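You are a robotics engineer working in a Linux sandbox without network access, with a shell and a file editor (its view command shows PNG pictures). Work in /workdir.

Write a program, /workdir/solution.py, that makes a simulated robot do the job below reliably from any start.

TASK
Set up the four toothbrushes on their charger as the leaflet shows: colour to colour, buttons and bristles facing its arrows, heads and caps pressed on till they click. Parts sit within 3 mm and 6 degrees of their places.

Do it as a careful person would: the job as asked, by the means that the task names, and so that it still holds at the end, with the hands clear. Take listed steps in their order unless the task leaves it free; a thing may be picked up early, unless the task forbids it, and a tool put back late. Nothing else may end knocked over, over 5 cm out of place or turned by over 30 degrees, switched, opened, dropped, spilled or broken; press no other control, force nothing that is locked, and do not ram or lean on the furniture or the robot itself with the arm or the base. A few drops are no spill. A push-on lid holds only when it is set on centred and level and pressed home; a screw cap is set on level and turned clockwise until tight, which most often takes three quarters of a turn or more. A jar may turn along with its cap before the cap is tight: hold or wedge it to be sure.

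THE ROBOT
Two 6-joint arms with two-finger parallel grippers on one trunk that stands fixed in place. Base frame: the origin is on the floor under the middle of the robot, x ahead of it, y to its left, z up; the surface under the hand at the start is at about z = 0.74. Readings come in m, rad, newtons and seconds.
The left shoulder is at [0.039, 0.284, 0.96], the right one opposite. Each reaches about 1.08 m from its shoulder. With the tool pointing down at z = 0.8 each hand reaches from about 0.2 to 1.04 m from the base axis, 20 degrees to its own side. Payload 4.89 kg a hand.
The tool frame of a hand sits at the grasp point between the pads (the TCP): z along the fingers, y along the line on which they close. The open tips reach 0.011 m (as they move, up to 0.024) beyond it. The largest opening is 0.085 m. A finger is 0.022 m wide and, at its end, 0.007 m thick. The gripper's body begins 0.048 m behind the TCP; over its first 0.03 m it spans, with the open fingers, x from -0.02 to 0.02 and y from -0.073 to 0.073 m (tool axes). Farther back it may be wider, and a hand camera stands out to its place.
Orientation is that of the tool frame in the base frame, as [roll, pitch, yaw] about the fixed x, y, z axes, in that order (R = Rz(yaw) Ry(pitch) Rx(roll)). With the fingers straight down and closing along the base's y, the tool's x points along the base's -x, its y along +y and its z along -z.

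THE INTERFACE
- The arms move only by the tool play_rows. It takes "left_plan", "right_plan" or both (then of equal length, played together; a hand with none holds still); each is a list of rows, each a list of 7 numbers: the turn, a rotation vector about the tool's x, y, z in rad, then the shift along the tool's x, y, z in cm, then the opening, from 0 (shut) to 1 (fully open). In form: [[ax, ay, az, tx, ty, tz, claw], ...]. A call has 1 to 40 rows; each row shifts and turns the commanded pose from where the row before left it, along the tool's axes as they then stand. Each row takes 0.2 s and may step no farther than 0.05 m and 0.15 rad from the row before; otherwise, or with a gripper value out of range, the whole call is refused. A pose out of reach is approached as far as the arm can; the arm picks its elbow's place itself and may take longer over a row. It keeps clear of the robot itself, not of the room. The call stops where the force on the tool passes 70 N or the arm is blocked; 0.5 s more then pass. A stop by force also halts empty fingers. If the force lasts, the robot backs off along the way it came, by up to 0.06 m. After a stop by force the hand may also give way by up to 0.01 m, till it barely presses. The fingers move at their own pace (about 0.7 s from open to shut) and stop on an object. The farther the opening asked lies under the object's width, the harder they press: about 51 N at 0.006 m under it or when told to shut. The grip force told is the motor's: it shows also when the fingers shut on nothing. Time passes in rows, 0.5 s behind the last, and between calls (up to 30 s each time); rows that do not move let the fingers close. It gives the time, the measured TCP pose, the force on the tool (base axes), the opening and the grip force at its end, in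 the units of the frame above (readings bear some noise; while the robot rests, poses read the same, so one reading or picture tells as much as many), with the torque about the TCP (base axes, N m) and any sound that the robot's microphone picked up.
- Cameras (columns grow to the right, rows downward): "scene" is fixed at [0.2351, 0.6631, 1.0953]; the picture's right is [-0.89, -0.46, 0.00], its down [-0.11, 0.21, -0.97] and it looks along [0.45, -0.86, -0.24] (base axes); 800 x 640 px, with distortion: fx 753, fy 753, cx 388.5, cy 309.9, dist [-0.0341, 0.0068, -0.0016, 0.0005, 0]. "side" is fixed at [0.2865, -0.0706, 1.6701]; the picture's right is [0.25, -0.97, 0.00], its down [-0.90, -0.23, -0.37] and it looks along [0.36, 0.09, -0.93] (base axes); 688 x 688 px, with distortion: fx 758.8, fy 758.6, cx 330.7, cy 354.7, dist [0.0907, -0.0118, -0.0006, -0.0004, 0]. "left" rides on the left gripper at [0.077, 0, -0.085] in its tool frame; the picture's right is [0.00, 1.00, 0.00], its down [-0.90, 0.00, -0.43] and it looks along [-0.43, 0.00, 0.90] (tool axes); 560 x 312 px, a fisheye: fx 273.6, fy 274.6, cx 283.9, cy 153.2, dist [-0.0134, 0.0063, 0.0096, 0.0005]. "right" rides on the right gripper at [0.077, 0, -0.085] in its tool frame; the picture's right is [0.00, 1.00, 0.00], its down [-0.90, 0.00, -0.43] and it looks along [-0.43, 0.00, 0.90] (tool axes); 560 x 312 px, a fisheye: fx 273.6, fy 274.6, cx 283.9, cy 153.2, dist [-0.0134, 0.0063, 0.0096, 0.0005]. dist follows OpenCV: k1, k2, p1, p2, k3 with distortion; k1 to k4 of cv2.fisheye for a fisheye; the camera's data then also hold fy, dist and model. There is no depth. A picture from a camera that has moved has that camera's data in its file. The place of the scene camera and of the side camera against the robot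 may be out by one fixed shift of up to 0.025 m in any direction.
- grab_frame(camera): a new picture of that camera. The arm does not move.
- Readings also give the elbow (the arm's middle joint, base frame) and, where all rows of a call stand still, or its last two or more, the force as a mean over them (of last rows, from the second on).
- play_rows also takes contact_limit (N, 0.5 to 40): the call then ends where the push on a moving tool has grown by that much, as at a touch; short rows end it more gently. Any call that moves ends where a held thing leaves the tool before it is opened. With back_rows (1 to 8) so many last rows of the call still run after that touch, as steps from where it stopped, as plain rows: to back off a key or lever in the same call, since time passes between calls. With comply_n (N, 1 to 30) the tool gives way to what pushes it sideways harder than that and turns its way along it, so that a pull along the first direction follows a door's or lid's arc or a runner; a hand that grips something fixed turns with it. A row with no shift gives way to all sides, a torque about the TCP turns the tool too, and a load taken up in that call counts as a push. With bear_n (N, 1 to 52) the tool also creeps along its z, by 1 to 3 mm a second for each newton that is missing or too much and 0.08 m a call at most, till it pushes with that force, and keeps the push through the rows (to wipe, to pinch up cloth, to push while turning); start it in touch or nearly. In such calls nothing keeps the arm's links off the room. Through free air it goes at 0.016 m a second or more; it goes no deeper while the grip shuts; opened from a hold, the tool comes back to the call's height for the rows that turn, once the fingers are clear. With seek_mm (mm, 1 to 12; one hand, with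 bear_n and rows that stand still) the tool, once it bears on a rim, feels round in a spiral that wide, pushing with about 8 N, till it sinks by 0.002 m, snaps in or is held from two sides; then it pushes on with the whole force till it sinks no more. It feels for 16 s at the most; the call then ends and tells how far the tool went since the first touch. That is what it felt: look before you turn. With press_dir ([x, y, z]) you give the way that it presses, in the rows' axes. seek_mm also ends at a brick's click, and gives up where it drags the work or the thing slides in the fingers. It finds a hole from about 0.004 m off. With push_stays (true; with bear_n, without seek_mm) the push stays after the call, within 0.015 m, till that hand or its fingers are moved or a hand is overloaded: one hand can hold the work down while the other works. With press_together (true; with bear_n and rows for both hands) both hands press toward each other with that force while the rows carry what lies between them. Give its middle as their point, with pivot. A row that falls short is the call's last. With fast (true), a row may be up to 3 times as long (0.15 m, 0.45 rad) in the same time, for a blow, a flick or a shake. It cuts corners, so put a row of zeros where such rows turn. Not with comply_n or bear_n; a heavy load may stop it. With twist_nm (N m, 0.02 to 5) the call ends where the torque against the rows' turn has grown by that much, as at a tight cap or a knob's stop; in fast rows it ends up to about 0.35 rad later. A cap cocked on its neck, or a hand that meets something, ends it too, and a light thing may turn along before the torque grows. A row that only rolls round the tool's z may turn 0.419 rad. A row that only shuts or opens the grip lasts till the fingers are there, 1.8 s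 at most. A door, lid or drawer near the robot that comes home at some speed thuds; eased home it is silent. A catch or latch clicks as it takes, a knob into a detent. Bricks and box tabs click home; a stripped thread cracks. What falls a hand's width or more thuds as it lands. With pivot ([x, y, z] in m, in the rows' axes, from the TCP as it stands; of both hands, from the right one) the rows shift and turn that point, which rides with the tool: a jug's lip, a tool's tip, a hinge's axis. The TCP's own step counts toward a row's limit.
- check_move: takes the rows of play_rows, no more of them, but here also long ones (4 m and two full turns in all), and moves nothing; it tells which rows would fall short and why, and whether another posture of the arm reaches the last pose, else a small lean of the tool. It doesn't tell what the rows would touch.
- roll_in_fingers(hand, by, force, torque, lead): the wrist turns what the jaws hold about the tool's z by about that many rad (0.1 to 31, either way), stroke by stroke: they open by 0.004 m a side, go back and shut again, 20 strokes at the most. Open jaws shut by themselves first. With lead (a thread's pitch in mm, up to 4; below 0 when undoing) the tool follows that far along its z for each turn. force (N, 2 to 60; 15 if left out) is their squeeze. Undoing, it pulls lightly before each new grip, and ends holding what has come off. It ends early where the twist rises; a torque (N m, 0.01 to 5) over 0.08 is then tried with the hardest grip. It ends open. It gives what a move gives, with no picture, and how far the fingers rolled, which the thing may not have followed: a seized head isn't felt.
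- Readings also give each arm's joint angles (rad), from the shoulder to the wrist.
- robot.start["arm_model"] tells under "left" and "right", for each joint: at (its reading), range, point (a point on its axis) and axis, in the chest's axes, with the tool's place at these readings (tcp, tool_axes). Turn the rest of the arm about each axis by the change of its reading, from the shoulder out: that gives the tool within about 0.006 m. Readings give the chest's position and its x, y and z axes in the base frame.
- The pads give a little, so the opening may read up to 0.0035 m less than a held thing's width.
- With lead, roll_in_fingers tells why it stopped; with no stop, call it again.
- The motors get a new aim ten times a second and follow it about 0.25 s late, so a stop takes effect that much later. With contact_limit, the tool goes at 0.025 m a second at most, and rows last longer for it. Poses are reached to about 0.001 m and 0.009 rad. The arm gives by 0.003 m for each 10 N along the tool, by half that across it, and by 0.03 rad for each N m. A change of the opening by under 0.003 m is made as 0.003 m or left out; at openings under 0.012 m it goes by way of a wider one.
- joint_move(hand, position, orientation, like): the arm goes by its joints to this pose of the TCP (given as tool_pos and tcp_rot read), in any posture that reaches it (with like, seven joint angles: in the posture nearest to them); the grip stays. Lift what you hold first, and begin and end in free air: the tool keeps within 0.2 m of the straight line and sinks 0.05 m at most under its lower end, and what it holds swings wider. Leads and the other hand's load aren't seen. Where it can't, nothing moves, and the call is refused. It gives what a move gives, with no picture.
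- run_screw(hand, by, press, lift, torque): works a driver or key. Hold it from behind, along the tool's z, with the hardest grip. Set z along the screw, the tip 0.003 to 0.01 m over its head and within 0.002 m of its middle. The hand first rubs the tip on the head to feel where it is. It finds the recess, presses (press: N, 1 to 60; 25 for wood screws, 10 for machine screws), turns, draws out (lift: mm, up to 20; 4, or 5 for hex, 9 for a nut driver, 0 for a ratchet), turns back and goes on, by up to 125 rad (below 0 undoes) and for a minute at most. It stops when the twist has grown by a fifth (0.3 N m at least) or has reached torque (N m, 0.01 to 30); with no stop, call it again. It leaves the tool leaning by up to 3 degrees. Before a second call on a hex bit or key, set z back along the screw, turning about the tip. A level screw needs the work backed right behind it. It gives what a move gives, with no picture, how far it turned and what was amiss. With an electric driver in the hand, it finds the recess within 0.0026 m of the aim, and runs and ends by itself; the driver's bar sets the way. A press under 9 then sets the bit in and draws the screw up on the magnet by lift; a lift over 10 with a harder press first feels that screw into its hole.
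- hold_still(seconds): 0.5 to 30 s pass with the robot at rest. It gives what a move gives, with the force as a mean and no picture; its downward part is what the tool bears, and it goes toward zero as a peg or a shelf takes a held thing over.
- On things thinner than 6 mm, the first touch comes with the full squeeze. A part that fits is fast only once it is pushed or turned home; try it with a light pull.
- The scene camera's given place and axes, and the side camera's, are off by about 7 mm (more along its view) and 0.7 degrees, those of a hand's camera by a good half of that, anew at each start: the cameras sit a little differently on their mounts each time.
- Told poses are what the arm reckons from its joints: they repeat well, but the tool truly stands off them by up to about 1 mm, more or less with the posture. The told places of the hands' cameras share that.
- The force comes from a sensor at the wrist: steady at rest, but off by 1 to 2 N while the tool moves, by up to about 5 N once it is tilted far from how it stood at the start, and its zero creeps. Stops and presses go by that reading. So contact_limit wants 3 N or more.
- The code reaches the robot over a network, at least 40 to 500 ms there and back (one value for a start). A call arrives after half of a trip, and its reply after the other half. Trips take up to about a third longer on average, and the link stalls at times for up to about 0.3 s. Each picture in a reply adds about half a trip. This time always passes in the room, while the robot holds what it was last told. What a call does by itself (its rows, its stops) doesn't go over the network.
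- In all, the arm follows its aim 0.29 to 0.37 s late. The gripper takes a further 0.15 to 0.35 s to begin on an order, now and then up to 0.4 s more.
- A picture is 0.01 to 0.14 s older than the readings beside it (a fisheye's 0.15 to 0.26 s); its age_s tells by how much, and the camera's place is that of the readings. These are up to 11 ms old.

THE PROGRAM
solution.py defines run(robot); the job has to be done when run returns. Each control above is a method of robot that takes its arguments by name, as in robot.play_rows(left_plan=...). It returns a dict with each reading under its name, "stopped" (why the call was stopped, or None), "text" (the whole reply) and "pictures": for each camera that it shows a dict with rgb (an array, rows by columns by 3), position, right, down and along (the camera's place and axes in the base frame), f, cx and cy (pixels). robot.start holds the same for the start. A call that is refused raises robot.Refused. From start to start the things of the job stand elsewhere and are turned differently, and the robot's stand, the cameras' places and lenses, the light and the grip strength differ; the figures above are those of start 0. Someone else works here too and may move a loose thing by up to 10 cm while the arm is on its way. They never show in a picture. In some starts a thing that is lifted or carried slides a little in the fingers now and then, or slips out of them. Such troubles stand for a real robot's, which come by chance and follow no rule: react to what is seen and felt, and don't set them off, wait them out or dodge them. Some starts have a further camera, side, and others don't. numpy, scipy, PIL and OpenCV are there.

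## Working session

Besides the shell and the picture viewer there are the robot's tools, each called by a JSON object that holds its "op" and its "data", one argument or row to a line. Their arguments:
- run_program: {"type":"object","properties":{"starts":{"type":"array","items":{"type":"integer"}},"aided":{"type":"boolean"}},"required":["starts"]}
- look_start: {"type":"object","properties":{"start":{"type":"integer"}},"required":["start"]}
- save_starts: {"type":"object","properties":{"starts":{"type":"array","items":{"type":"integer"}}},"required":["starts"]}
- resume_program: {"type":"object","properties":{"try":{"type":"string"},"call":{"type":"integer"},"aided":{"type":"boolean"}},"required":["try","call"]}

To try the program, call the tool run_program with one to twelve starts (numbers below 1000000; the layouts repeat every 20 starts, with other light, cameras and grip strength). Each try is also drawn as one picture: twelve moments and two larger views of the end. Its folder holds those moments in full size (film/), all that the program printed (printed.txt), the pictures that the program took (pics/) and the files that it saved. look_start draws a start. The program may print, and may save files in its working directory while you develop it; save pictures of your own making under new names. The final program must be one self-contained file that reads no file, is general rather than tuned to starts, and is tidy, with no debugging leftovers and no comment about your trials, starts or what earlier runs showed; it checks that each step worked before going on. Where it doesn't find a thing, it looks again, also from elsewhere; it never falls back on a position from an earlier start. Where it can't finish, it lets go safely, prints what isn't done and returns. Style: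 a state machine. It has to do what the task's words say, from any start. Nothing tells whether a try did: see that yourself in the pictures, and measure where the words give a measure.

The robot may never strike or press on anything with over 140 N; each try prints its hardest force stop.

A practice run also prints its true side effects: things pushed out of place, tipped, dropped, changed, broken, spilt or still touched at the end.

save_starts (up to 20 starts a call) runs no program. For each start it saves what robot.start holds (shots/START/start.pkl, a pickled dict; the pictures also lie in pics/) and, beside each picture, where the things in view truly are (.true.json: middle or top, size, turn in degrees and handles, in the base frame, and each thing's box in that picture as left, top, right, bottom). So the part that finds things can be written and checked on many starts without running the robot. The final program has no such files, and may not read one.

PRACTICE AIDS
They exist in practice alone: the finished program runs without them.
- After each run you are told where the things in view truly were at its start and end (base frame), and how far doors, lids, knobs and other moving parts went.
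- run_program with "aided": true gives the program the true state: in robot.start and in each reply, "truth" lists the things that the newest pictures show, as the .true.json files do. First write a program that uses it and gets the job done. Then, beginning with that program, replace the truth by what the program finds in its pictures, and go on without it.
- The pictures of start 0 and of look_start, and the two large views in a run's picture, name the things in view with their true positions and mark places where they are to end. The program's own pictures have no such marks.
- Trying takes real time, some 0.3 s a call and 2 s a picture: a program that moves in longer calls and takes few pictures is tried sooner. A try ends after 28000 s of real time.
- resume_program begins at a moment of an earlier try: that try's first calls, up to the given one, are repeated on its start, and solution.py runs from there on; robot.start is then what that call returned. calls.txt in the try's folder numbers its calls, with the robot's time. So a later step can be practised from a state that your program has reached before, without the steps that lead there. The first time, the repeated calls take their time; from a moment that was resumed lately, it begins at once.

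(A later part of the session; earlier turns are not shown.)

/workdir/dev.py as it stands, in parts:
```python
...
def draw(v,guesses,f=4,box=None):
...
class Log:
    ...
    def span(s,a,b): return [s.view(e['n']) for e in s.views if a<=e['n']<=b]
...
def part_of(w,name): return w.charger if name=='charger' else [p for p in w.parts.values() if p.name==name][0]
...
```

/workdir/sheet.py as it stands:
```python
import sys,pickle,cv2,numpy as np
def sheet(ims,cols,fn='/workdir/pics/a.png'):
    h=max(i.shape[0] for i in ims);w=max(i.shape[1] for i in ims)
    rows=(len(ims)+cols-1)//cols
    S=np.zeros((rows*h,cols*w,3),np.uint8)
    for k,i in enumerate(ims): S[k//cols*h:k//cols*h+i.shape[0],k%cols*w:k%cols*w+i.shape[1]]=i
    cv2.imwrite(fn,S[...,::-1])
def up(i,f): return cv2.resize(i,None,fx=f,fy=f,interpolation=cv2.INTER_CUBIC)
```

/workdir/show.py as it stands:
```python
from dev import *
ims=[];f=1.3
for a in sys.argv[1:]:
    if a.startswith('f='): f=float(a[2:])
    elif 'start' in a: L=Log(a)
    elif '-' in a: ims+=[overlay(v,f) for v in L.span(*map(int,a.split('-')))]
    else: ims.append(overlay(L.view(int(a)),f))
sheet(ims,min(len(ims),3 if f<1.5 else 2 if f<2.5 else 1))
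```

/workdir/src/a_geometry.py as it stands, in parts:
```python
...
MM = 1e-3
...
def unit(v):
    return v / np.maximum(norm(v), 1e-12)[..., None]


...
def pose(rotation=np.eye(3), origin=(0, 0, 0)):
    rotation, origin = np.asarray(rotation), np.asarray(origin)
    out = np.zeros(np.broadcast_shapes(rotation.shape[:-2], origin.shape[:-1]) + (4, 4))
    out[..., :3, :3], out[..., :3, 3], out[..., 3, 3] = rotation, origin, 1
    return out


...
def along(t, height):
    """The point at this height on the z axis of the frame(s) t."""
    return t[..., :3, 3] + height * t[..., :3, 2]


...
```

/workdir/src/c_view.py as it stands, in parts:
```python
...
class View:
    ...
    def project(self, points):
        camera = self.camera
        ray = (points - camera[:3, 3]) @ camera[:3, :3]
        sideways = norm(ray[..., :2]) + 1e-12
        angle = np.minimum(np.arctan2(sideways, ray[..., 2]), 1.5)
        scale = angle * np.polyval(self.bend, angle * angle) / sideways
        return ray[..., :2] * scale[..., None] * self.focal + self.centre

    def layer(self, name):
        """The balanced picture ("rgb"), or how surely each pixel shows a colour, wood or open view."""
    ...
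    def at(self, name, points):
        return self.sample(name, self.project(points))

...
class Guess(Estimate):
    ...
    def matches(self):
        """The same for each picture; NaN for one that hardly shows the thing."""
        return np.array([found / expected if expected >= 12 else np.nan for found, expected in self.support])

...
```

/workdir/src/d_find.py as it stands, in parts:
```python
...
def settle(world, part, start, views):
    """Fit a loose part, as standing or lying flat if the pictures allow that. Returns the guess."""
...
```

```bash
cd /workdir && cat src/f_plan.py; cat dev.py; ./py show.py f=1.3 012_start22 350-358
```

```text
# ----------------------------------------------------------- planning grasps

PAD_HALF = 0.011
SPARE = 0.014
STANDOFF = 0.05
LIFT = 0.052
# Heights at which a part may be gripped, with its width there; the first is the grip for seating it.
GRIPS = {HANDLE: np.array([(98, 28), (62, 28), (30, 28)]) * MM,
         HEAD: np.array([(51.5, 10), (17.5, 15), (39, 7.2), (9, 15)]) * MM,
         CAP: np.array([(18, 24), (12, 24)]) * MM}

Goals = namedtuple("Goals", "poses cost")
Move = namedtuple("Move", "arm grasp goal cost")


class Grasp:
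    """A tool pose in a thing's frame, with the openings on the thing and on the way to it."""

    def __init__(self, tool, width, cost=0.0, seats=False, spare=SPARE):
        self.tool, self.width, self.cost, self.seats = tool, width, cost, seats
        self.wide = width + spare


def pinch(point, closing, onto, tilt, shallow, width):
    """The tool pose that takes this point at its fingertips, `shallow` short of their middle."""
    fingers = rot(tilt * closing) @ onto
    return frame(fingers, np.cross(closing, fingers), point - shallow * onto - (fingertip(width) - PAD_HALF) * fingers)


def grasps_for(part):
    """The ways to grip the part as it rests, with the fingers pointing somewhat down."""
    shape, down = part.shape, -part.pose[2, :3]
    standing = abs(down[2]) > 0.9
    sides = (np.arange(-180, 180, 15) if standing else bearing(down) / DEG + np.array([0, -20, 20])) * DEG
    shallows = [0] if upright(part) else [0, 0.006] if standing else [0, 0.003, 0.006, 0.008, 0.0105, 0.012]
    grasps = []
    for side, rise, shallow, flip in lattice(sides, np.arange(-90, 91, 10) * DEG, shallows, [1, -1]):
        onto, closing = heading(side), heading(side + np.pi / 2)
        past_axis = PAD_HALF * (np.cos(rise) + abs(np.sin(rise))) - shallow
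        if (np.cos(rise) * onto - np.sin(rise) * Z) @ down < 0.3 or past_axis < 0.0028:
            continue
        for rank, (height, width) in enumerate(GRIPS[shape]):
            by_brush = shape is HEAD and rank == 0
            if by_brush and not (standing and abs(np.sin(side)) < 0.01):
                continue
            tool = pinch(height * Z, flip * closing, onto, flip * rise, shallow, width)
            cost = 40 * shallow + 0.2 * rank + (0.2 if shape is CAP else 0.8) * (np.pi / 2 - rise)
            cost += 0.25 * (shape is HANDLE) * abs(bearing(tool[:3, 0]))
            seats = rank == 0 and (shape is CAP or upright(part) and rise > 45 * DEG)
            grasps.append(Grasp(tool, width, cost, seats))
    if shape is CAP and not standing:
        grasps += [Grasp(pinch(CAP.length / 2 * Z, flip * Z, heading(bearing(down)), tilt, shallow, CAP.length),
                         CAP.length, 40 * shallow)
                   for tilt, shallow, flip in lattice(np.arange(-50, 51, 10) * DEG, shallows[:3], [1, -1])]
    return grasps


def charger_grasps():
    """The fingers dip into the two middle cups and close on the walls between them."""
    tools = frame(-Z, np.array([X, -X]), (RIM + 0.005) * Z)
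    return [Grasp(tool, 0.039, spare=0.01) for tool in tools]


def backed(tools, distance):
    return tools @ shift(-distance * Z)


def access_cost(world, arm, thing, tools, grasp):
    """What it costs to close or open the hand at each tool pose; infinite where there is no room."""
    q, able = arm.linkage.angles(tools)
    cost = np.where(able, 0.4 * (1 + tools[:, 2, 2]) + 0.3 * abs(q[:, 4]) + ramp(abs(q[:, 5]), 2.2, 3.2)
                    + ramp(q[:, 2], 0.6, 0.2) - 0.8 * arm.side * tools[:, 1, 3], np.inf)
    for poses, width in ((tools, grasp.width), (tools, grasp.wide), (shift(LIFT * Z) @ tools, grasp.width),
                         *((backed(tools, share * STANDOFF), grasp.wide) for share in (0.3, 0.6, 1))):
        alive = np.isfinite(cost)
        room = world.room_at(arm, poses[alive], width, ignore=[thing])
        cost[alive] += np.where(room > 0.0012, 0.0015 / np.maximum(room, 0.0012), np.inf)
    return cost


def cheapest_goal(world, arm, thing, grasp, goals):
    cost = goals.cost + access_cost(world, arm, thing, goals.poses @ grasp.tool, grasp)
    return (cost.min(), goals.poses[np.argmin(cost)]) if len(cost) else (np.inf, None)


def plan_move(world, thing, grasps, goals_for):
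    """The best arm, grasp and goal for moving the thing, or None."""
    picks = []
    for arm, width in itertools.product(world.arms, sorted({grasp.width for grasp in grasps})):
        alike = [grasp for grasp in grasps if grasp.width == width]
        tools = np.array([grasp.tool for grasp in alike])
        costs = access_cost(world, arm, thing, thing.pose @ tools, alike[0])
        low, high, _ = hand_boxes(alike[0].wide)
        for cost, grasp in zip(costs, alike):
            if np.isfinite(cost) and (thing is world.charger or 0.002 < np.min(
                    box_distance(local(grasp.tool, thing.balls[:, :3])[:, None], low, high) - thing.balls[:, 3:])):
                picks.append((cost + grasp.cost, arm, grasp))
    moves = []
    for cost, arm, grasp in sorted(picks, key=lambda pick: pick[0]):
        more, goal = cheapest_goal(world, arm, thing, grasp, goals_for(grasp))
        if moves or np.isfinite(more):
            moves.append(Move(arm, grasp, goal, cost + more))
        if len(moves) == 40:
            break
    return min(moves, key=lambda move: move.cost, default=None)


def free_spots(world, thing, radius):
    """Places where a thing of this radius rests flat, and a cost that is low where there is room all round."""
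    spots = lattice(np.arange(0.36, 0.85, 0.02), np.arange(-0.36, 0.37, 0.02), [world.table])
    off_board = world.off_board(spots)
    spots[:, 2] += BOARD[1, 2] * (off_board < 0)
    others = world.obstacles([thing])
    room = np.min(norm(spots[:, None, :2] - others[:, :2]) - others[:, 3] - 0.3 * (others[:, 2] - world.table),
                  axis=1, initial=1)
    room = np.minimum(room, -local(world.leaflet, spots)[:, 0] - 0.05)
    inland = on_map(world.inland, spots)
    flat = (abs(off_board) > radius + 0.01) & (inland > radius + 0.03) & (room > radius)
    return spots[flat], (3 * ramp(room - radius, 0.12, 0) + 3 * ramp(inland, 0.2, 0))[flat]


def resting_goals(world, part, standing):
    """A function that lists, for a grasp, where the part could be stood up or laid down in the open."""
    spots, cost = free_spots(world, part, 0.03 if standing else max(part.shape.length / 2, 0.05))
    cost = cost + 2 * norm(spots[:, :2] - [0.62, 0]) + 2 * ramp(norm(spots - part.pose[:3, 3]), 0.1, 0)
    chosen = []
    for i in np.argsort(cost):
        if len(chosen) < 4 and all(norm(spots[i] - spots[chosen]) > 0.1):
            chosen.append(i)

    def goals_for(grasp):
        turns = np.arange(0, 360, 30) * DEG
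        if standing:
            poses = spin(turns)
        else:
            overhead = np.cross(grasp.tool[:3, 1], Z)
            behind = along(grasp.tool, -0.05)
            overhead = overhead * np.sign(overhead @ behind) if norm(overhead) > 0.5 else behind
            poses = (frame(heading(turns), Z, part.shape.radius * Z)
                     @ spin(-bearing(overhead)) @ shift(-part.shape.length / 2 * Z))
        lengthwise = 2 * abs(poses[:, 0, 2])  # A part is easiest to raise when it lies across the robot's view.
        return Goals((shift(spots[chosen])[:, None] @ poses).reshape(-1, 4, 4),
                     np.add.outer(cost[chosen], lengthwise).ravel())

    return goals_for


def seat_goals(world, part):
    """A cap is round and may go on turned any way."""
    turns = np.arange(0, 360, 15 if part.shape is CAP else 360) * DEG
    return Goals(world.seat(part) @ spin(turns), np.zeros(len(turns)))


def charger_goals(world):
    """Flat places between the arms, with the arrows toward the robot."""
    spots, cost = free_spots(world, world.charger, PLATE[1, 0])
    poses = shift(spots) @ spin(np.pi)
    cost = cost + 5 * abs(spots[:, 1]) + 2 * abs(spots[:, 0] - 0.52)
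    off_board = world.off_board(carry(poses, lattice(*PLATE.T[:2], [0])))
    others = world.obstacles([world.charger])
    room = np.min(box_distance(local(poses, others[:, :3])[..., :2], *PLATE[:, :2]) - others[:, 3], 1, initial=1)
    fits = np.flatnonzero((np.all(off_board > 0.012, 1) | np.all(off_board < -0.005, 1)) & (room > 0.03))
    cost += 3 * ramp(room, 0.13, 0)
    best = fits[np.argsort(cost[fits])[:8]]
    return Goals(poses[best], cost[best])
import glob,pickle,time,sys
for f in sorted(glob.glob('/workdir/src/[a-z]_*.py'))+['/workdir/hook.py']: exec(compile(open(f).read(),f,'exec'))
from sheet import sheet,up
np.set_printoptions(suppress=True,linewidth=200)
S12=[0,1,2,4,6,8,12,13,14,15,16,18]
class FA:
    def __init__(s,n): s.name=n;s.mount_error=np.eye(4)
def nm(t): return t.replace(' handle',' toothbrush handle').replace(' head',' brush head').replace(' cap',' brush cap')
def data(s,cal=True):
    L=pickle.load(open(f'/workdir/runs/006_start{s}/log.pkl','rb'));A={n:FA(n) for n in('left','right')};V=[]
    for l in L:
        v=View(l['pic'],A[l['arm']],[(l['tool'],l['width'])]);v.tag=l['tag'];v.truth=l['truth'];V.append(v)
    for a in A.values(): a.palette=Palette([v for v in V if v.arm is a and v.tag=='survey'])
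    if cal:
        M=pickle.load(open('/workdir/cal.pkl','rb'))
        for n,a in A.items(): a.mount_error=M[s,n][0];a.chg=M[s,n][1]
    return A,V
def draw(v,guesses,f=4,box=None):
    im=up(v.raw,f);P=[]
    for g in guesses:
        pts,miss,_=g.edge_errors(v,2)
        for p,m in zip(v.project(pts),miss):
            cv2.circle(im,tuple(((p+.5)*f-.5).round().astype(int).tolist()),1,(0,255,255) if abs(m)<1.2 else (255,0,0),-1);P.append(p)
    if box:
        P=P or [v.centre]
        c=(np.min(P,0)+np.max(P,0))/2*f;im=cv2.getRectSubPix(im,box,tuple(map(float,c)))
    return im
np.set_printoptions(legacy='1.25')
def world_of(s):
    A,V=data(s);w=World([]);w.charger.pose=A['left'].chg
    find_furniture(w,[v for v in V if v.tag=='survey']);return w,A,V

class Log:
    def __init__(s,name):
        s.views,s.states,s.inland=pickle.load(open(glob.glob(f'/workdir/runs/*{name}/log.pkl')[-1],'rb'))
    def view(s,n):
        e=[e for e in s.views if e['n']==n][0];v,w=loads(e['blob']);w.inland=s.inland;v.truth=e['truth'];v.world=w;v.n=n;v.state=e['state'];v.tag=e['thing'];return v
    def span(s,a,b): return [s.view(e['n']) for e in s.views if a<=e['n']<=b]
    def job(s,n,name=None): return loads([e for e in s.states if e[0]==n and name in(None,e[1])][-1][2])
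def part_of(w,name): return w.charger if name=='charger' else [p for p in w.parts.values() if p.name==name][0]
def overlay(v,f=2,box=None,only=None):
    w=v.world;im=draw(v,[Guess(w,p,p.pose) for p in [w.charger,*w.parts.values()] if p.pose is not None and (only is None or p.name in only)],f,box)
    cv2.putText(im,'%d %s %s'%(v.n,v.state,v.arm.name),(5,20),0,.7,(255,255,0),2);return im
```

View /workdir/pics/a.png

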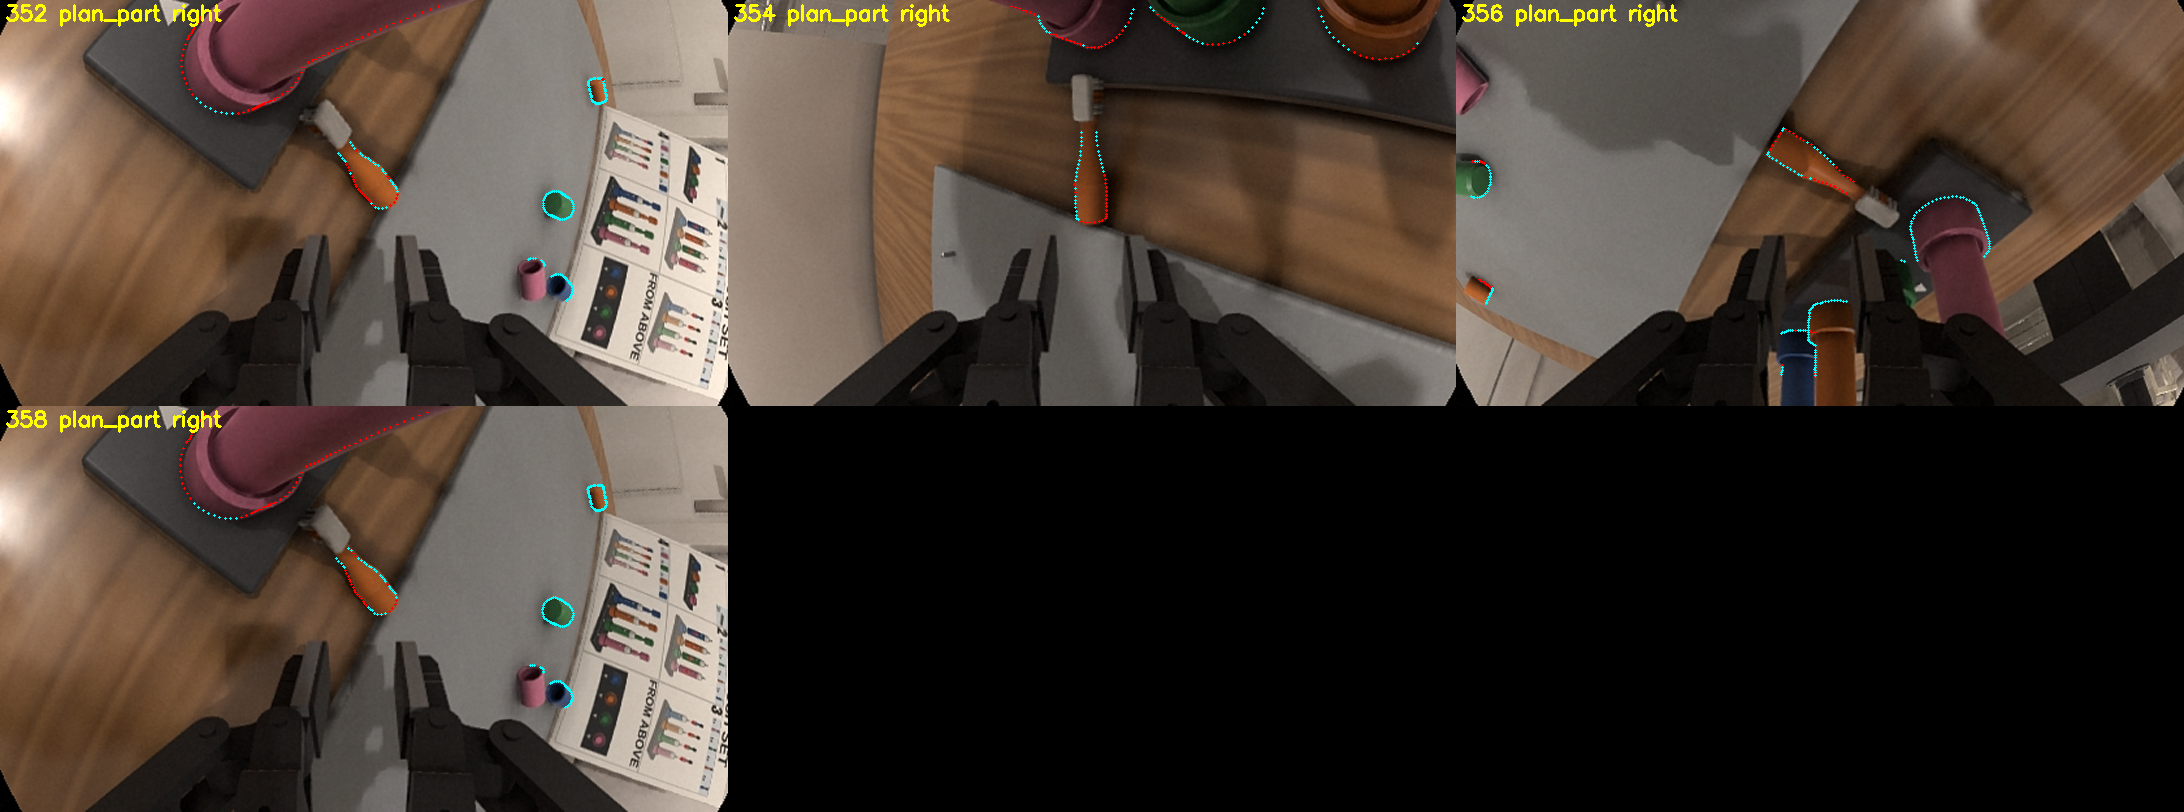

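```bash
cd /workdir && cat src/c_view.py; cat t11.py
```

```text
# ------------------------------------------------------------------ pictures

CAMERA = frame([-0.43, 0, 0.903], Y, [0.077, 0, -0.085])
# Hue, the spread it may have, and the least saturation, once the picture is white-balanced.
HUES = {"blue": (218, 28, 0.3), "orange": (23, 13, None), "green": (120, 48, 0.22), "pink": (342, 19, 0.22)}


def ramp(value, low, high):
    return np.clip((value - low) / (high - low), 0, 1)


def aimed(target, distance, azimuth, slant, roll=0.0):
    """Tool pose(s) whose camera looks at the target from this side, `slant` off the vertical."""
    slant = np.asarray(slant)[..., None]
    sight = -np.sin(slant) * heading(azimuth) - np.cos(slant) * Z
    camera = frame(sight, heading(azimuth - np.pi / 2), target - np.asarray(distance)[..., None] * sight)
    return camera @ spin(roll) @ pose(rot(-4 * DEG * X)) @ inv(CAMERA)


def ray_box(origin, rays, low, high):
    """How far along each ray it enters each box, in ray lengths; infinite where it misses."""
    rays = np.where(abs(rays) < 1e-9, 1e-9, rays)[..., None, :]
    a, b = (low - origin) / rays, (high - origin) / rays
    enter, leave = np.minimum(a, b).max(-1), np.maximum(a, b).min(-1)
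    return np.where((enter < leave) & (enter > 0), enter, np.inf)


def behind_balls(eye, points, balls):
    """Which points (n, 3) the balls hide from the eye."""
    rays, centres = points - eye, balls[:, :3] - eye
    depth = unit(rays) @ centres.T
    hit = dot(centres, centres) - depth ** 2 < balls[:, 3] ** 2
    return np.any(hit & (depth > 0) & (depth < norm(rays)[:, None]), 1)


def behind_hand(eye, points, tool, width):
    low, high, _ = hand_boxes(width)
    eye = local(tool, eye[None])[0]
    return ray_box(eye, local(tool, points) - eye, low - 0.0008, high + 0.0008).min(-1) < 1


class Palette:
    """White balance of one camera, and how saturated the wooden table looks to it."""

    def __init__(self, views):
        pixels = np.vstack([cv2.blur(view.raw, (3, 3))[:view.size[1] * 3 // 5:3, ::3].reshape(-1, 3)
                            for view in views]).astype(np.float32)
        _, saturation, value = cv2.cvtColor(pixels[None], cv2.COLOR_RGB2HSV)[0].T
        grey = pixels[(saturation < 0.3) & (value > 60) & (value < 240)]
        self.white = np.median(grey / grey.mean(1, keepdims=True), 0)
        hue, saturation, _ = cv2.cvtColor(pixels[None] / self.white, cv2.COLOR_RGB2HSV)[0].T
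        self.wood = np.median(saturation[(abs(hue - 28) < 18) & (saturation > 0.25)])


class View:
    """One picture of a hand's fisheye camera, with where both hands stood."""

    def __init__(self, picture, arm, hands):
        self.arm, self.hands = arm, hands
        self.raw = np.ascontiguousarray(picture["rgb"], np.uint8)
        self.size = np.array(self.raw.shape[1::-1])
        self.focal = np.array([picture["f"], picture["fy"]])
        self.centre = np.array([picture["cx"], picture["cy"]])
        self.bend = np.r_[np.array(picture["dist"])[::-1], 1]
        self.told = frame(picture["along"], picture["right"], picture["position"])
        self.offset = np.eye(4)
        self.layers = {}

    @property
    def camera(self):
        return self.told @ self.arm.mount_error @ self.offset

    @property
    def eye(self):
        return self.camera[:3, 3]

    def project(self, points):
        camera = self.camera
        ray = (points - camera[:3, 3]) @ camera[:3, :3]
        sideways = norm(ray[..., :2]) + 1e-12
        angle = np.minimum(np.arctan2(sideways, ray[..., 2]), 1.5)
        scale = angle * np.polyval(self.bend, angle * angle) / sideways
        return ray[..., :2] * scale[..., None] * self.focal + self.centre

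    def layer(self, name):
        """The balanced picture ("rgb"), or how surely each pixel shows a colour, wood or open view."""
        if not self.layers:
            rgb = self.raw.astype(np.float32) / self.arm.palette.white
            hue, saturation, value = cv2.split(cv2.cvtColor(cv2.GaussianBlur(rgb, (0, 0), 0.7), cv2.COLOR_RGB2HSV))

            def like(middle, spread, least):
                return (ramp(abs((hue - middle + 180) % 360 - 180), spread + 4, spread - 4)
                        * ramp(saturation, least - 0.04, least + 0.04) * ramp(saturation * value, 6, 11))

            self.layers = {colour: like(middle, spread, least or self.arm.palette.wood + 0.11)
                           for colour, (middle, spread, least) in HUES.items()}
            self.layers.update(rgb=rgb, value=value, open=self.open_view(),
                               wood=like(28, 14, 0.2) * (1 - self.layers["orange"]))
        return self.layers[name]

    def open_view(self):
        mask = np.zeros(self.size[::-1], np.uint8)
        cv2.circle(mask, tuple(self.centre.astype(int).tolist()), int(self.focal[0]), 1, -1)
        for tool, width in self.hands:
            corners = carry(tool, hand_points(width)[:, :3]).reshape(-1, 27, 3)
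            for box, ahead in zip(corners, unit(corners - self.eye) @ self.camera[:3, 2]):
                if ahead.min() > 0.05:
                    cv2.fillConvexPoly(mask, cv2.convexHull(self.project(box).round().astype(np.int32)), 0)
        return mask.astype(np.float32)

    def sample(self, name, pixels):
        layer = self.layer(name)
        flat = pixels.reshape(-1, 2).astype(np.float32)
        sheet = np.pad(flat, ((0, 256 - len(flat) % 256), (0, 0))).reshape(-1, 256, 2)
        values = cv2.remap(layer, sheet, None, cv2.INTER_LINEAR)
        return values.reshape((-1,) + layer.shape[2:])[:len(flat)].reshape(pixels.shape[:-1] + layer.shape[2:])

    def at(self, name, points):
        return self.sample(name, self.project(points))

    def sees(self, points, blockers):
        pixels = self.project(points)
        seen = np.all((pixels > 4) & (pixels < self.size - 5), -1) & (norm(pixels - self.centre) < self.focal[0])
        for tool, width in self.hands:
            seen &= ~behind_hand(self.eye, points, tool, width)
        return seen & ~behind_balls(self.eye, points, blockers)

    def find_edges(self, colour, pixels, normals, reach):
        """Where along each normal the colour ends, in pixels; NaN where it doesn't."""
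        steps = np.arange(-reach - 3, reach + 3.1, 0.5)
        line = pixels[:, None] + steps[:, None] * normals[:, None]
        rgb = self.sample("rgb", line)
        rows = np.arange(len(pixels))
        if colour == "white":
            amount = rgb.min(-1)
            members = [amount / np.maximum(amount.max(1, keepdims=True), 80)]
        else:
            members = [self.sample(colour, line)]
        if colour == "orange":  # In a glare it is as pale as the wood.
            members.append(0.6 * (members[0] + self.sample("wood", line)))
        drop = np.max([each[:, :-12] + each[:, 2:-10] + each[:, 4:-8] - each[:, 8:-4] - each[:, 10:-2] - each[:, 12:]
                       for each in members], 0) / 3
        best = np.argmax(drop * (1 - 0.25 * (steps[6:-6] / reach) ** 2), 1)
        if colour != "white":
            # Only the share of the colour that the background lacks counts, so shadows don't.
            outside = unit(rgb[rows, best + 12] + 15)
            inside = rgb[rows, best]
            amount = dot(rgb, (inside - dot(inside, outside)[:, None] * outside)[:, None])
        slope = -ndimage.gaussian_filter1d(amount, 1.2, axis=1, order=1, mode="nearest")
        window = best[:, None] + np.arange(2, 11)
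        weight = slope[rows[:, None], window]
        weight = np.maximum(weight - 0.4 * weight.max(1, keepdims=True), 1e-9)
        fringe = 0.35 * (colour != "white")
        return np.where(drop[rows, best] > 0.35, dot(weight, steps[window]) / weight.sum(1) + fringe, np.nan)


# --------------------------------------------------- fitting models to edges

ARROW = np.array([[29.8, -6.2, 0], [41.6, 0, 0], [29.8, 6.2, 0]]) * MM
BUTTON_HEIGHT, BUTTON_RADIUS, BUTTON_FACE = 82 * MM, 5 * MM, 15.5 * MM
STRIPE_HEIGHTS, STRIPE_HALF, STRIPE_FACE = np.linspace(47, 63, 7) * MM, 1.25 * MM, 14.4 * MM


def silhouette(shape, eye):
    """Points on the edge of the coloured body as seen from the eye, with tangents and outward vectors."""
    profile = shape.profile[shape.profile[:, 0] <= shape.coloured]
    slopes = np.diff(profile[:, 1]) / np.diff(profile[:, 0])
    found = []
    for (low, radius), (high, _), slope in zip(profile, profile[1:], slopes):
        cosine = (radius + slope * (eye[2] - low)) / norm(eye[:2])
        for sign in (-1, 1) if abs(cosine) < 1 else ():
            out = heading(np.arctan2(eye[1], eye[0]) + sign * np.arccos(cosine))
            rise = np.arange(0.001, high - low, 0.002)[:, None]
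            points = (low + rise) * Z + (radius + slope * rise) * out
            found.append(np.stack(np.broadcast_arrays(points, Z + slope * out, out - slope * Z)))
    out = circle(1, 0, 2 * int(shape.radius / 0.0007))
    normals = [-Z + 0 * out, *(unit(out - slope * Z) for slope in slopes), Z + 0 * out]
    for (height, radius), below, above in zip(profile, normals, normals[1:]):
        points = radius * out + height * Z
        shows = [dot(normal, eye - points) for normal in (below, above)]
        if height == shape.coloured < shape.length:
            keep, outward = shows[0] > 0.25 * norm(eye[:2]), above
        else:
            keep = shows[0] * shows[1] < 0
            outward = unit(abs(shows[1])[:, None] * below + abs(shows[0])[:, None] * above)
        found.append(np.stack([points, np.cross(Z, out), outward])[:, keep])
    return np.concatenate(found, 1)


def button_edges(eye):
    """Like silhouette, for the white button and stripe that stand proud of a handle's front."""
    out = np.vstack([circle(1, 0, 16)[:, [2, 0, 1]], np.repeat([Y, -Y], len(STRIPE_HEIGHTS), 0)])
    points = np.vstack([BUTTON_RADIUS * out[:16] + BUTTON_HEIGHT * Z + BUTTON_FACE * X,
                        STRIPE_HALF * out[16:] + np.outer(np.tile(STRIPE_HEIGHTS, 2), Z) + STRIPE_FACE * X])
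    wall_shows = dot(out, eye - points) > 0
    points[wall_shows, 0] = np.sqrt(HANDLE.radius ** 2 - points[wall_shows, 1] ** 2)
    facing = abs(bearing(eye)) < 42 * DEG
    return np.stack([points, np.cross(X, out), -out])[:, :len(points) * facing]


def model_edges(thing, eye, marks):
    """Lists (colour, edges) for a part or the charger, in its own frame."""
    if thing.shape is CUP:
        sides = np.roll(ARROW, -1, 0) - ARROW
        arrow = np.concatenate([np.stack([ARROW + share * sides, unit(sides), unit(np.cross(sides, Z))])
                                for share in np.linspace(0.25, 0.75, 5)], 1)
        moves = [np.array([y * Y + DECK * Z, 0 * Y, 0 * Y])[:, None] for y in CUP_PLACES]
        cups = [(colour, silhouette(CUP, eye - move[0, 0]) + move) for colour, move in zip(thing.order, moves)]
        arrows = np.concatenate([arrow + move for move in moves], 1)
        return cups + [("white", arrows[:, ~behind_balls(eye, arrows[0], thing.rims)])] * marks
    edges = silhouette(thing.shape, eye)
    if thing.shape is HEAD:
        brush = np.c_[np.outer([0.054, 0.06, 0.066], Z), np.full(3, 0.009)]
        edges = edges[:, ~behind_balls(eye, edges[0], brush) & (edges[0, :, 2] < 0.044)]
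    if thing.shape is HANDLE:
        edges = edges[:, abs(edges[0, :, 2] - 0.096) > 0.0035]
        edges = np.concatenate([edges] + [button_edges(eye)] * marks, 1)
    return [(thing.colour, edges)]


class Estimate:
    """A pose under refinement, and how far it may stray from where it began.

    `stray` gives three distances and three angles, along and about the axes of
    the frame `about` (the pose itself if left out).
    """

    def __init__(self, start, stray, about=None):
        self.pose, self.start, self.stray = start, start, np.array(stray)
        self.about = start if about is None else about

    def strain(self, t):
        moved = inv(self.about) @ t @ inv(self.start) @ self.about
        return np.concatenate([moved[..., :3, 3], rotvec(moved[..., :3, :3])], -1) / self.stray


class Guess(Estimate):
    """The estimate for a part or the charger; with `marks`, its button or arrows count too."""

    def __init__(self, world, thing, start, stray=(0.02, 0.02, 0.02, 0.3, 0.3, 0.3), about=None, marks=False):
        super().__init__(start, stray, about)
        self.thing, self.marks = thing, marks
        self.blockers, self.lookalikes = world.obstacles([thing]), world.lookalikes(thing)
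        self.support = []

    @property
    def match(self):
        """The share of its expected edges that the pictures bear out."""
        found, expected = np.sum(self.support, 0)
        return found / max(expected, 20)

    @property
    def matches(self):
        """The same for each picture; NaN for one that hardly shows the thing."""
        return np.array([found / expected if expected >= 12 else np.nan for found, expected in self.support])

    def trust(self, points, view):
        """Seen nearly end-on, a glossy handle mirrors the table, and its edges mean little."""
        sine = norm(np.cross(unit(points - view.eye), self.pose[:3, 2]))
        return 0.02 + ramp(sine, 0.35, 0.7) ** 2 if self.thing.shape is HANDLE else 1

    def edge_errors(self, view, reach):
        """For each model edge in sight: its point, its miss in pixels, and the pixels per metre it moves."""
        found = []
        for colour, edges in model_edges(self.thing, local(self.pose, view.eye[None])[0], self.marks):
            points, tangents, outward = edges @ self.pose[:3, :3].T
            points = points + self.pose[:3, 3]
            seen = view.sees(points, self.blockers)
            seen &= ~behind_balls(view.eye, points + unit(points - view.eye), self.lookalikes)
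            points, tangents, outward = points[seen], tangents[seen], outward[seen]
            pixels = view.project(points)
            rate = (view.project(points[:, None] + 1e-5 * np.eye(3)) - pixels[:, None]) / 1e-5
            normals = unit(np.einsum("nk,nkj->nj", tangents, rate))[:, ::-1] * [1, -1]
            normals *= np.sign(np.einsum("nk,nkj,nj->n", outward, rate, normals))[:, None]
            miss = view.find_edges(colour, pixels, normals, reach) if seen.any() else np.empty(0)
            found.append(np.c_[points, miss, np.einsum("nkj,nj->nk", rate, normals)])
        found = np.vstack(found)
        return found[:, :3], found[:, 3], found[:, 4:]


WIDE_REACHES = (14, 14, 10, 8, 6, 4, 3, 2, 2, 2)


def fit(guesses, views, reaches=(6, 4, 3, 2, 2), loose=(), camera_stray=(0.0007, 0.002)):
    """Refine the guesses by their edges. For each group of views in `loose`, the camera may shift."""
    cameras = [Estimate(np.eye(4), np.repeat(camera_stray, 3)) for _ in loose]
    for camera, group in zip(cameras, loose):
        camera.pose = group[0].offset
    unknowns = [*guesses, *cameras]
    columns = {unknown: slice(6 * i, 6 * i + 6) for i, unknown in enumerate(unknowns)}
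    for reach in reaches:
        normal, right = np.zeros((6 * len(unknowns),) * 2), np.zeros(6 * len(unknowns))
        for unknown, span in columns.items():
            strain = unknown.strain(unknown.pose)
            rows = (unknown.strain(unknown.pose @ nudge(1e-6 * np.eye(6))) - strain).T / 1e-6
            normal[span, span], right[span] = rows.T @ rows, -rows.T @ strain
        for guess in guesses:
            guess.support = []
            for view in views:
                points, miss, rate = guess.edge_errors(view, reach)
                guess.support.append((np.sum(abs(miss) < 1.2), len(miss)))
                good = np.isfinite(miss)
                points, miss, rate = points[good], miss[good], rate[good]
                rows = np.zeros((len(miss), len(right)))
                movers = [(guess, guess.pose, 1)]
                movers += [(camera, view.camera, -1) for camera, group in zip(cameras, loose) if view in group]
                for unknown, t, sign in movers:
                    turned = sign * rate @ t[:3, :3]
                    rows[:, columns[unknown]] = np.c_[turned, np.cross(local(t, points), turned)]
                weight = guess.trust(points, view) / (1 + (miss / (0.35 * reach)) ** 2)
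                normal += rows.T @ (weight[:, None] * rows)
                right += rows.T @ (weight * miss)
        for unknown, step in zip(unknowns, np.linalg.solve(normal, right).reshape(-1, 6)):
            unknown.pose = unknown.pose @ nudge(step)
        for camera, group in zip(cameras, loose):
            for view in group:
                view.offset = camera.pose


def calibrate(world, arm, views):
    """Learn from pictures of the charger how the arm's camera sits on its mount. True if they all agree."""
    guess = Guess(world, world.charger, world.charger.pose, marks=True)
    fit([guess], views, WIDE_REACHES, loose=[views], camera_stray=(0.004, 0.01))
    agreed = guess.match > 0.75 and not np.any(guess.matches < 0.35)
    if agreed:
        world.charger.pose, arm.mount_error = guess.pose, arm.mount_error @ views[0].offset
    for view in views:
        view.offset = np.eye(4)
    return agreed
from dev import *
import dev
L=Log(sys.argv[1]);n=int(sys.argv[2]);name=sys.argv[3]
j=L.job(n,'identify');w=j.world
n0=max(s[0] for s in L.states if s[1]=='survey' and s[0]<n)
j.views=[v for v in L.span(n0,n) if v.state=='survey']
for v in j.views: v.arm=[a for a in w.arms if a.name==v.arm.name][0]
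s0=dev.settle;se=dev.search;G=[]
def settle(w,p,t,vs):
    g=s0(w,p,t,vs);G.append(g);return g
def search(w,p,vs):
    G.clear();r=se(w,p,vs)
    if p.name==name:
        print(p.name,j.views[-1].truth.get(nm(p.name),{}).get('centre'),None if r is None else along(r,p.shape.length/2))
        for g in G: c=along(g.pose,p.shape.length/2);print('  ',c.round(3),g.pose[:3,2].round(2),round(g.match,2),g.matches.round(2),np.sum(g.support,0),w.room_distance(c[None]).round(4))
    return r
dev.settle=settle;dev.search=search
j.identify()
```

```bash
cd /workdir && cat > t21.py <<'E'
from dev import *
L=Log('012_start22')
V=L.span(350,358)
w=V[-1].world; p=part_of(w,'orange head')
for k in (2,3,4):
    g=settle(w,p,p.pose,V[:k]); print(k,g.matches.round(2),g.pose[:3,3].round(4),g.pose[:3,2].round(2))
print([ (t['name'],t.get('middle')) for t in V[-1].truth if 'orange brush head' in t['name']] if V[-1].truth else None)
ims=[draw(v,[g],6,(600,600)) for v in V[:3]]
for v in V[:3]:
    c=v.project(along(g.pose,0.02)[None])[0]*6
    m=(np.dstack([v.layer('orange')]*3)*255).astype(np.uint8) if hasattr(v,'layer') else None
    if m is not None: ims.append(cv2.getRectSubPix(up(m,6),(600,600),tuple(map(float,c))))
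sheet(ims,3) if False else cv2.imwrite('pics/a.png',np.vstack([np.hstack(ims[:3])]+([np.hstack(ims[3:])] if len(ims)>3 else []))[...,::-1])
E
./py t21.py
```

```text
2 [0.65 0.71] [ 0.6223 -0.0845  0.7461] [-0.97 -0.01  0.24]
3 [0.63 0.73 0.59] [ 0.622  -0.0847  0.7463] [-0.97 -0.01  0.22]
4 [0.67 0.73 0.51 0.65] [ 0.622  -0.0849  0.7464] [-0.97  0.    0.23]Traceback (most recent call last):
  File "/workdir/t21.py", line 7, in <module>
    print([ (t['name'],t.get('middle')) for t in V[-1].truth if 'orange brush head' in t['name']] if V[-1].truth else None)
                                                                                       ~^^^^^^^^
TypeError: string indices must be integers, not 'str'
```

View /workdir/pics/a.png

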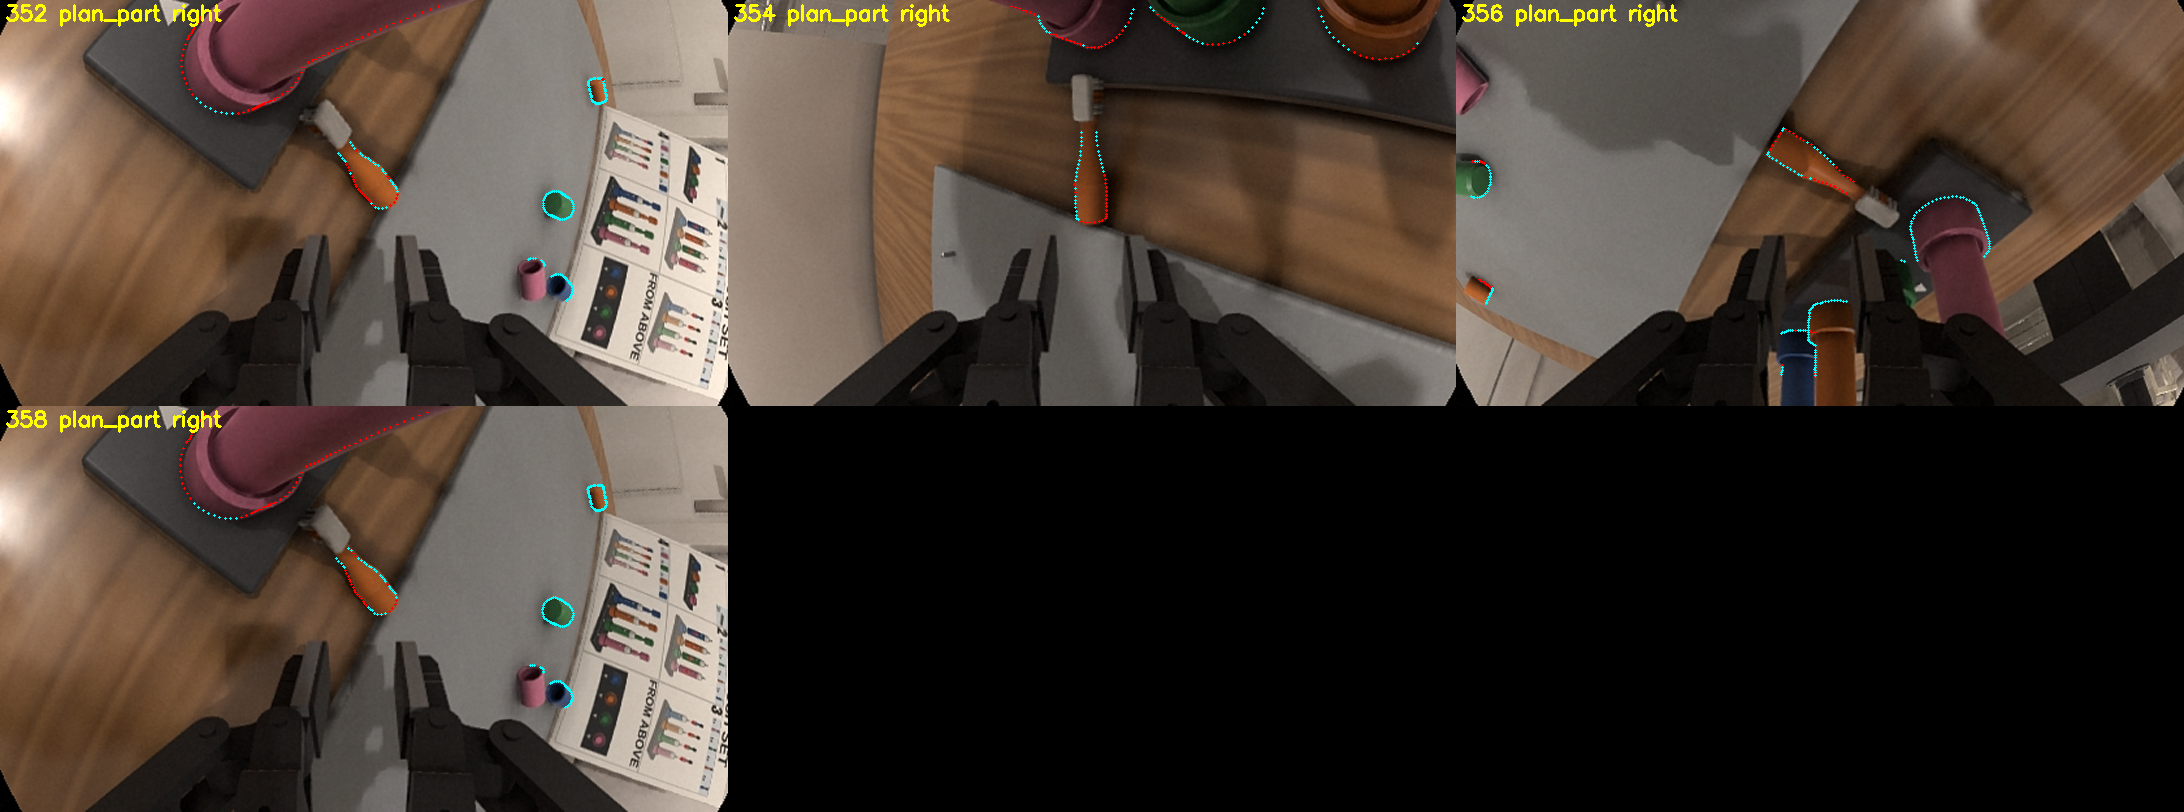

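```bash
cd /workdir && sed -i '/t\[.name.\]/d' t21.py && cat >> t21.py <<'E'
v=V[1];print(v.arm.palette.wood,v.arm.palette.white)
for v in V[:3]:
    c=along(g.pose,0.012);side=unit(np.cross(g.pose[:3,2],c-v.eye))
    rgb=v.at('rgb',c+np.arange(-14,15,2)[:,None]*MM*side)
    print(cv2.cvtColor(rgb[None],cv2.COLOR_RGB2HSV)[0].T.round(2))
E
./py t21.py
```

```text
2 [0.65 0.71] [ 0.6223 -0.0845  0.7461] [-0.97 -0.01  0.24]
3 [0.63 0.73 0.59] [ 0.622  -0.0847  0.7463] [-0.97 -0.01  0.22]
4 [0.67 0.73 0.51 0.65] [ 0.622  -0.0849  0.7464] [-0.97  0.    0.23]
0.42994192 [1.086351  0.9971831 0.9147287]
[[ 29.96  28.55  31.5   23.56  23.34  25.49  24.56  24.69  24.26  24.26  23.84  24.31  29.3   31.5   29.06]
 [  0.45   0.47   0.48   0.56   0.65   0.7    0.7    0.7    0.71   0.74   0.68   0.71   0.5    0.48   0.43]
 [ 44.32  45.11  50.37  89.06 154.04 159.06 157.03 151.96 143.26 122.63 100.78  45.4   62.02  81.06  95.83]]
[[ 29.22  30.65  17.92  21.31  24.06  23.98  24.68  24.36  23.89  23.96  23.04  24.84  25.8   29.13  26.62]
 [  0.69   0.8    0.7    0.73   0.76   0.75   0.73   0.74   0.72   0.71   0.66   0.56   0.41   0.43   0.42]
 [ 44.74  30.2   21.6   32.19  55.25  69.18  84.26 101.66 116.66 122.97 120.75  61.05  53.65  56.98  57.37]]
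[[ 28.79  28.68  28.81  24.53  22.97  23.07  24.19  25.31  24.94  25.16  25.62  23.93  29.81  29.61  27.49]
 [  0.45   0.45   0.49   0.56   0.73   0.73   0.75   0.75   0.76   0.77   0.77   0.66   0.56   0.49   0.49]
 [ 78.41  69.04  61.73  76.41 101.39 105.19 101.99  95.17  87.77  76.4   67.64  35.82  48.08  72.46  81.75]]
```

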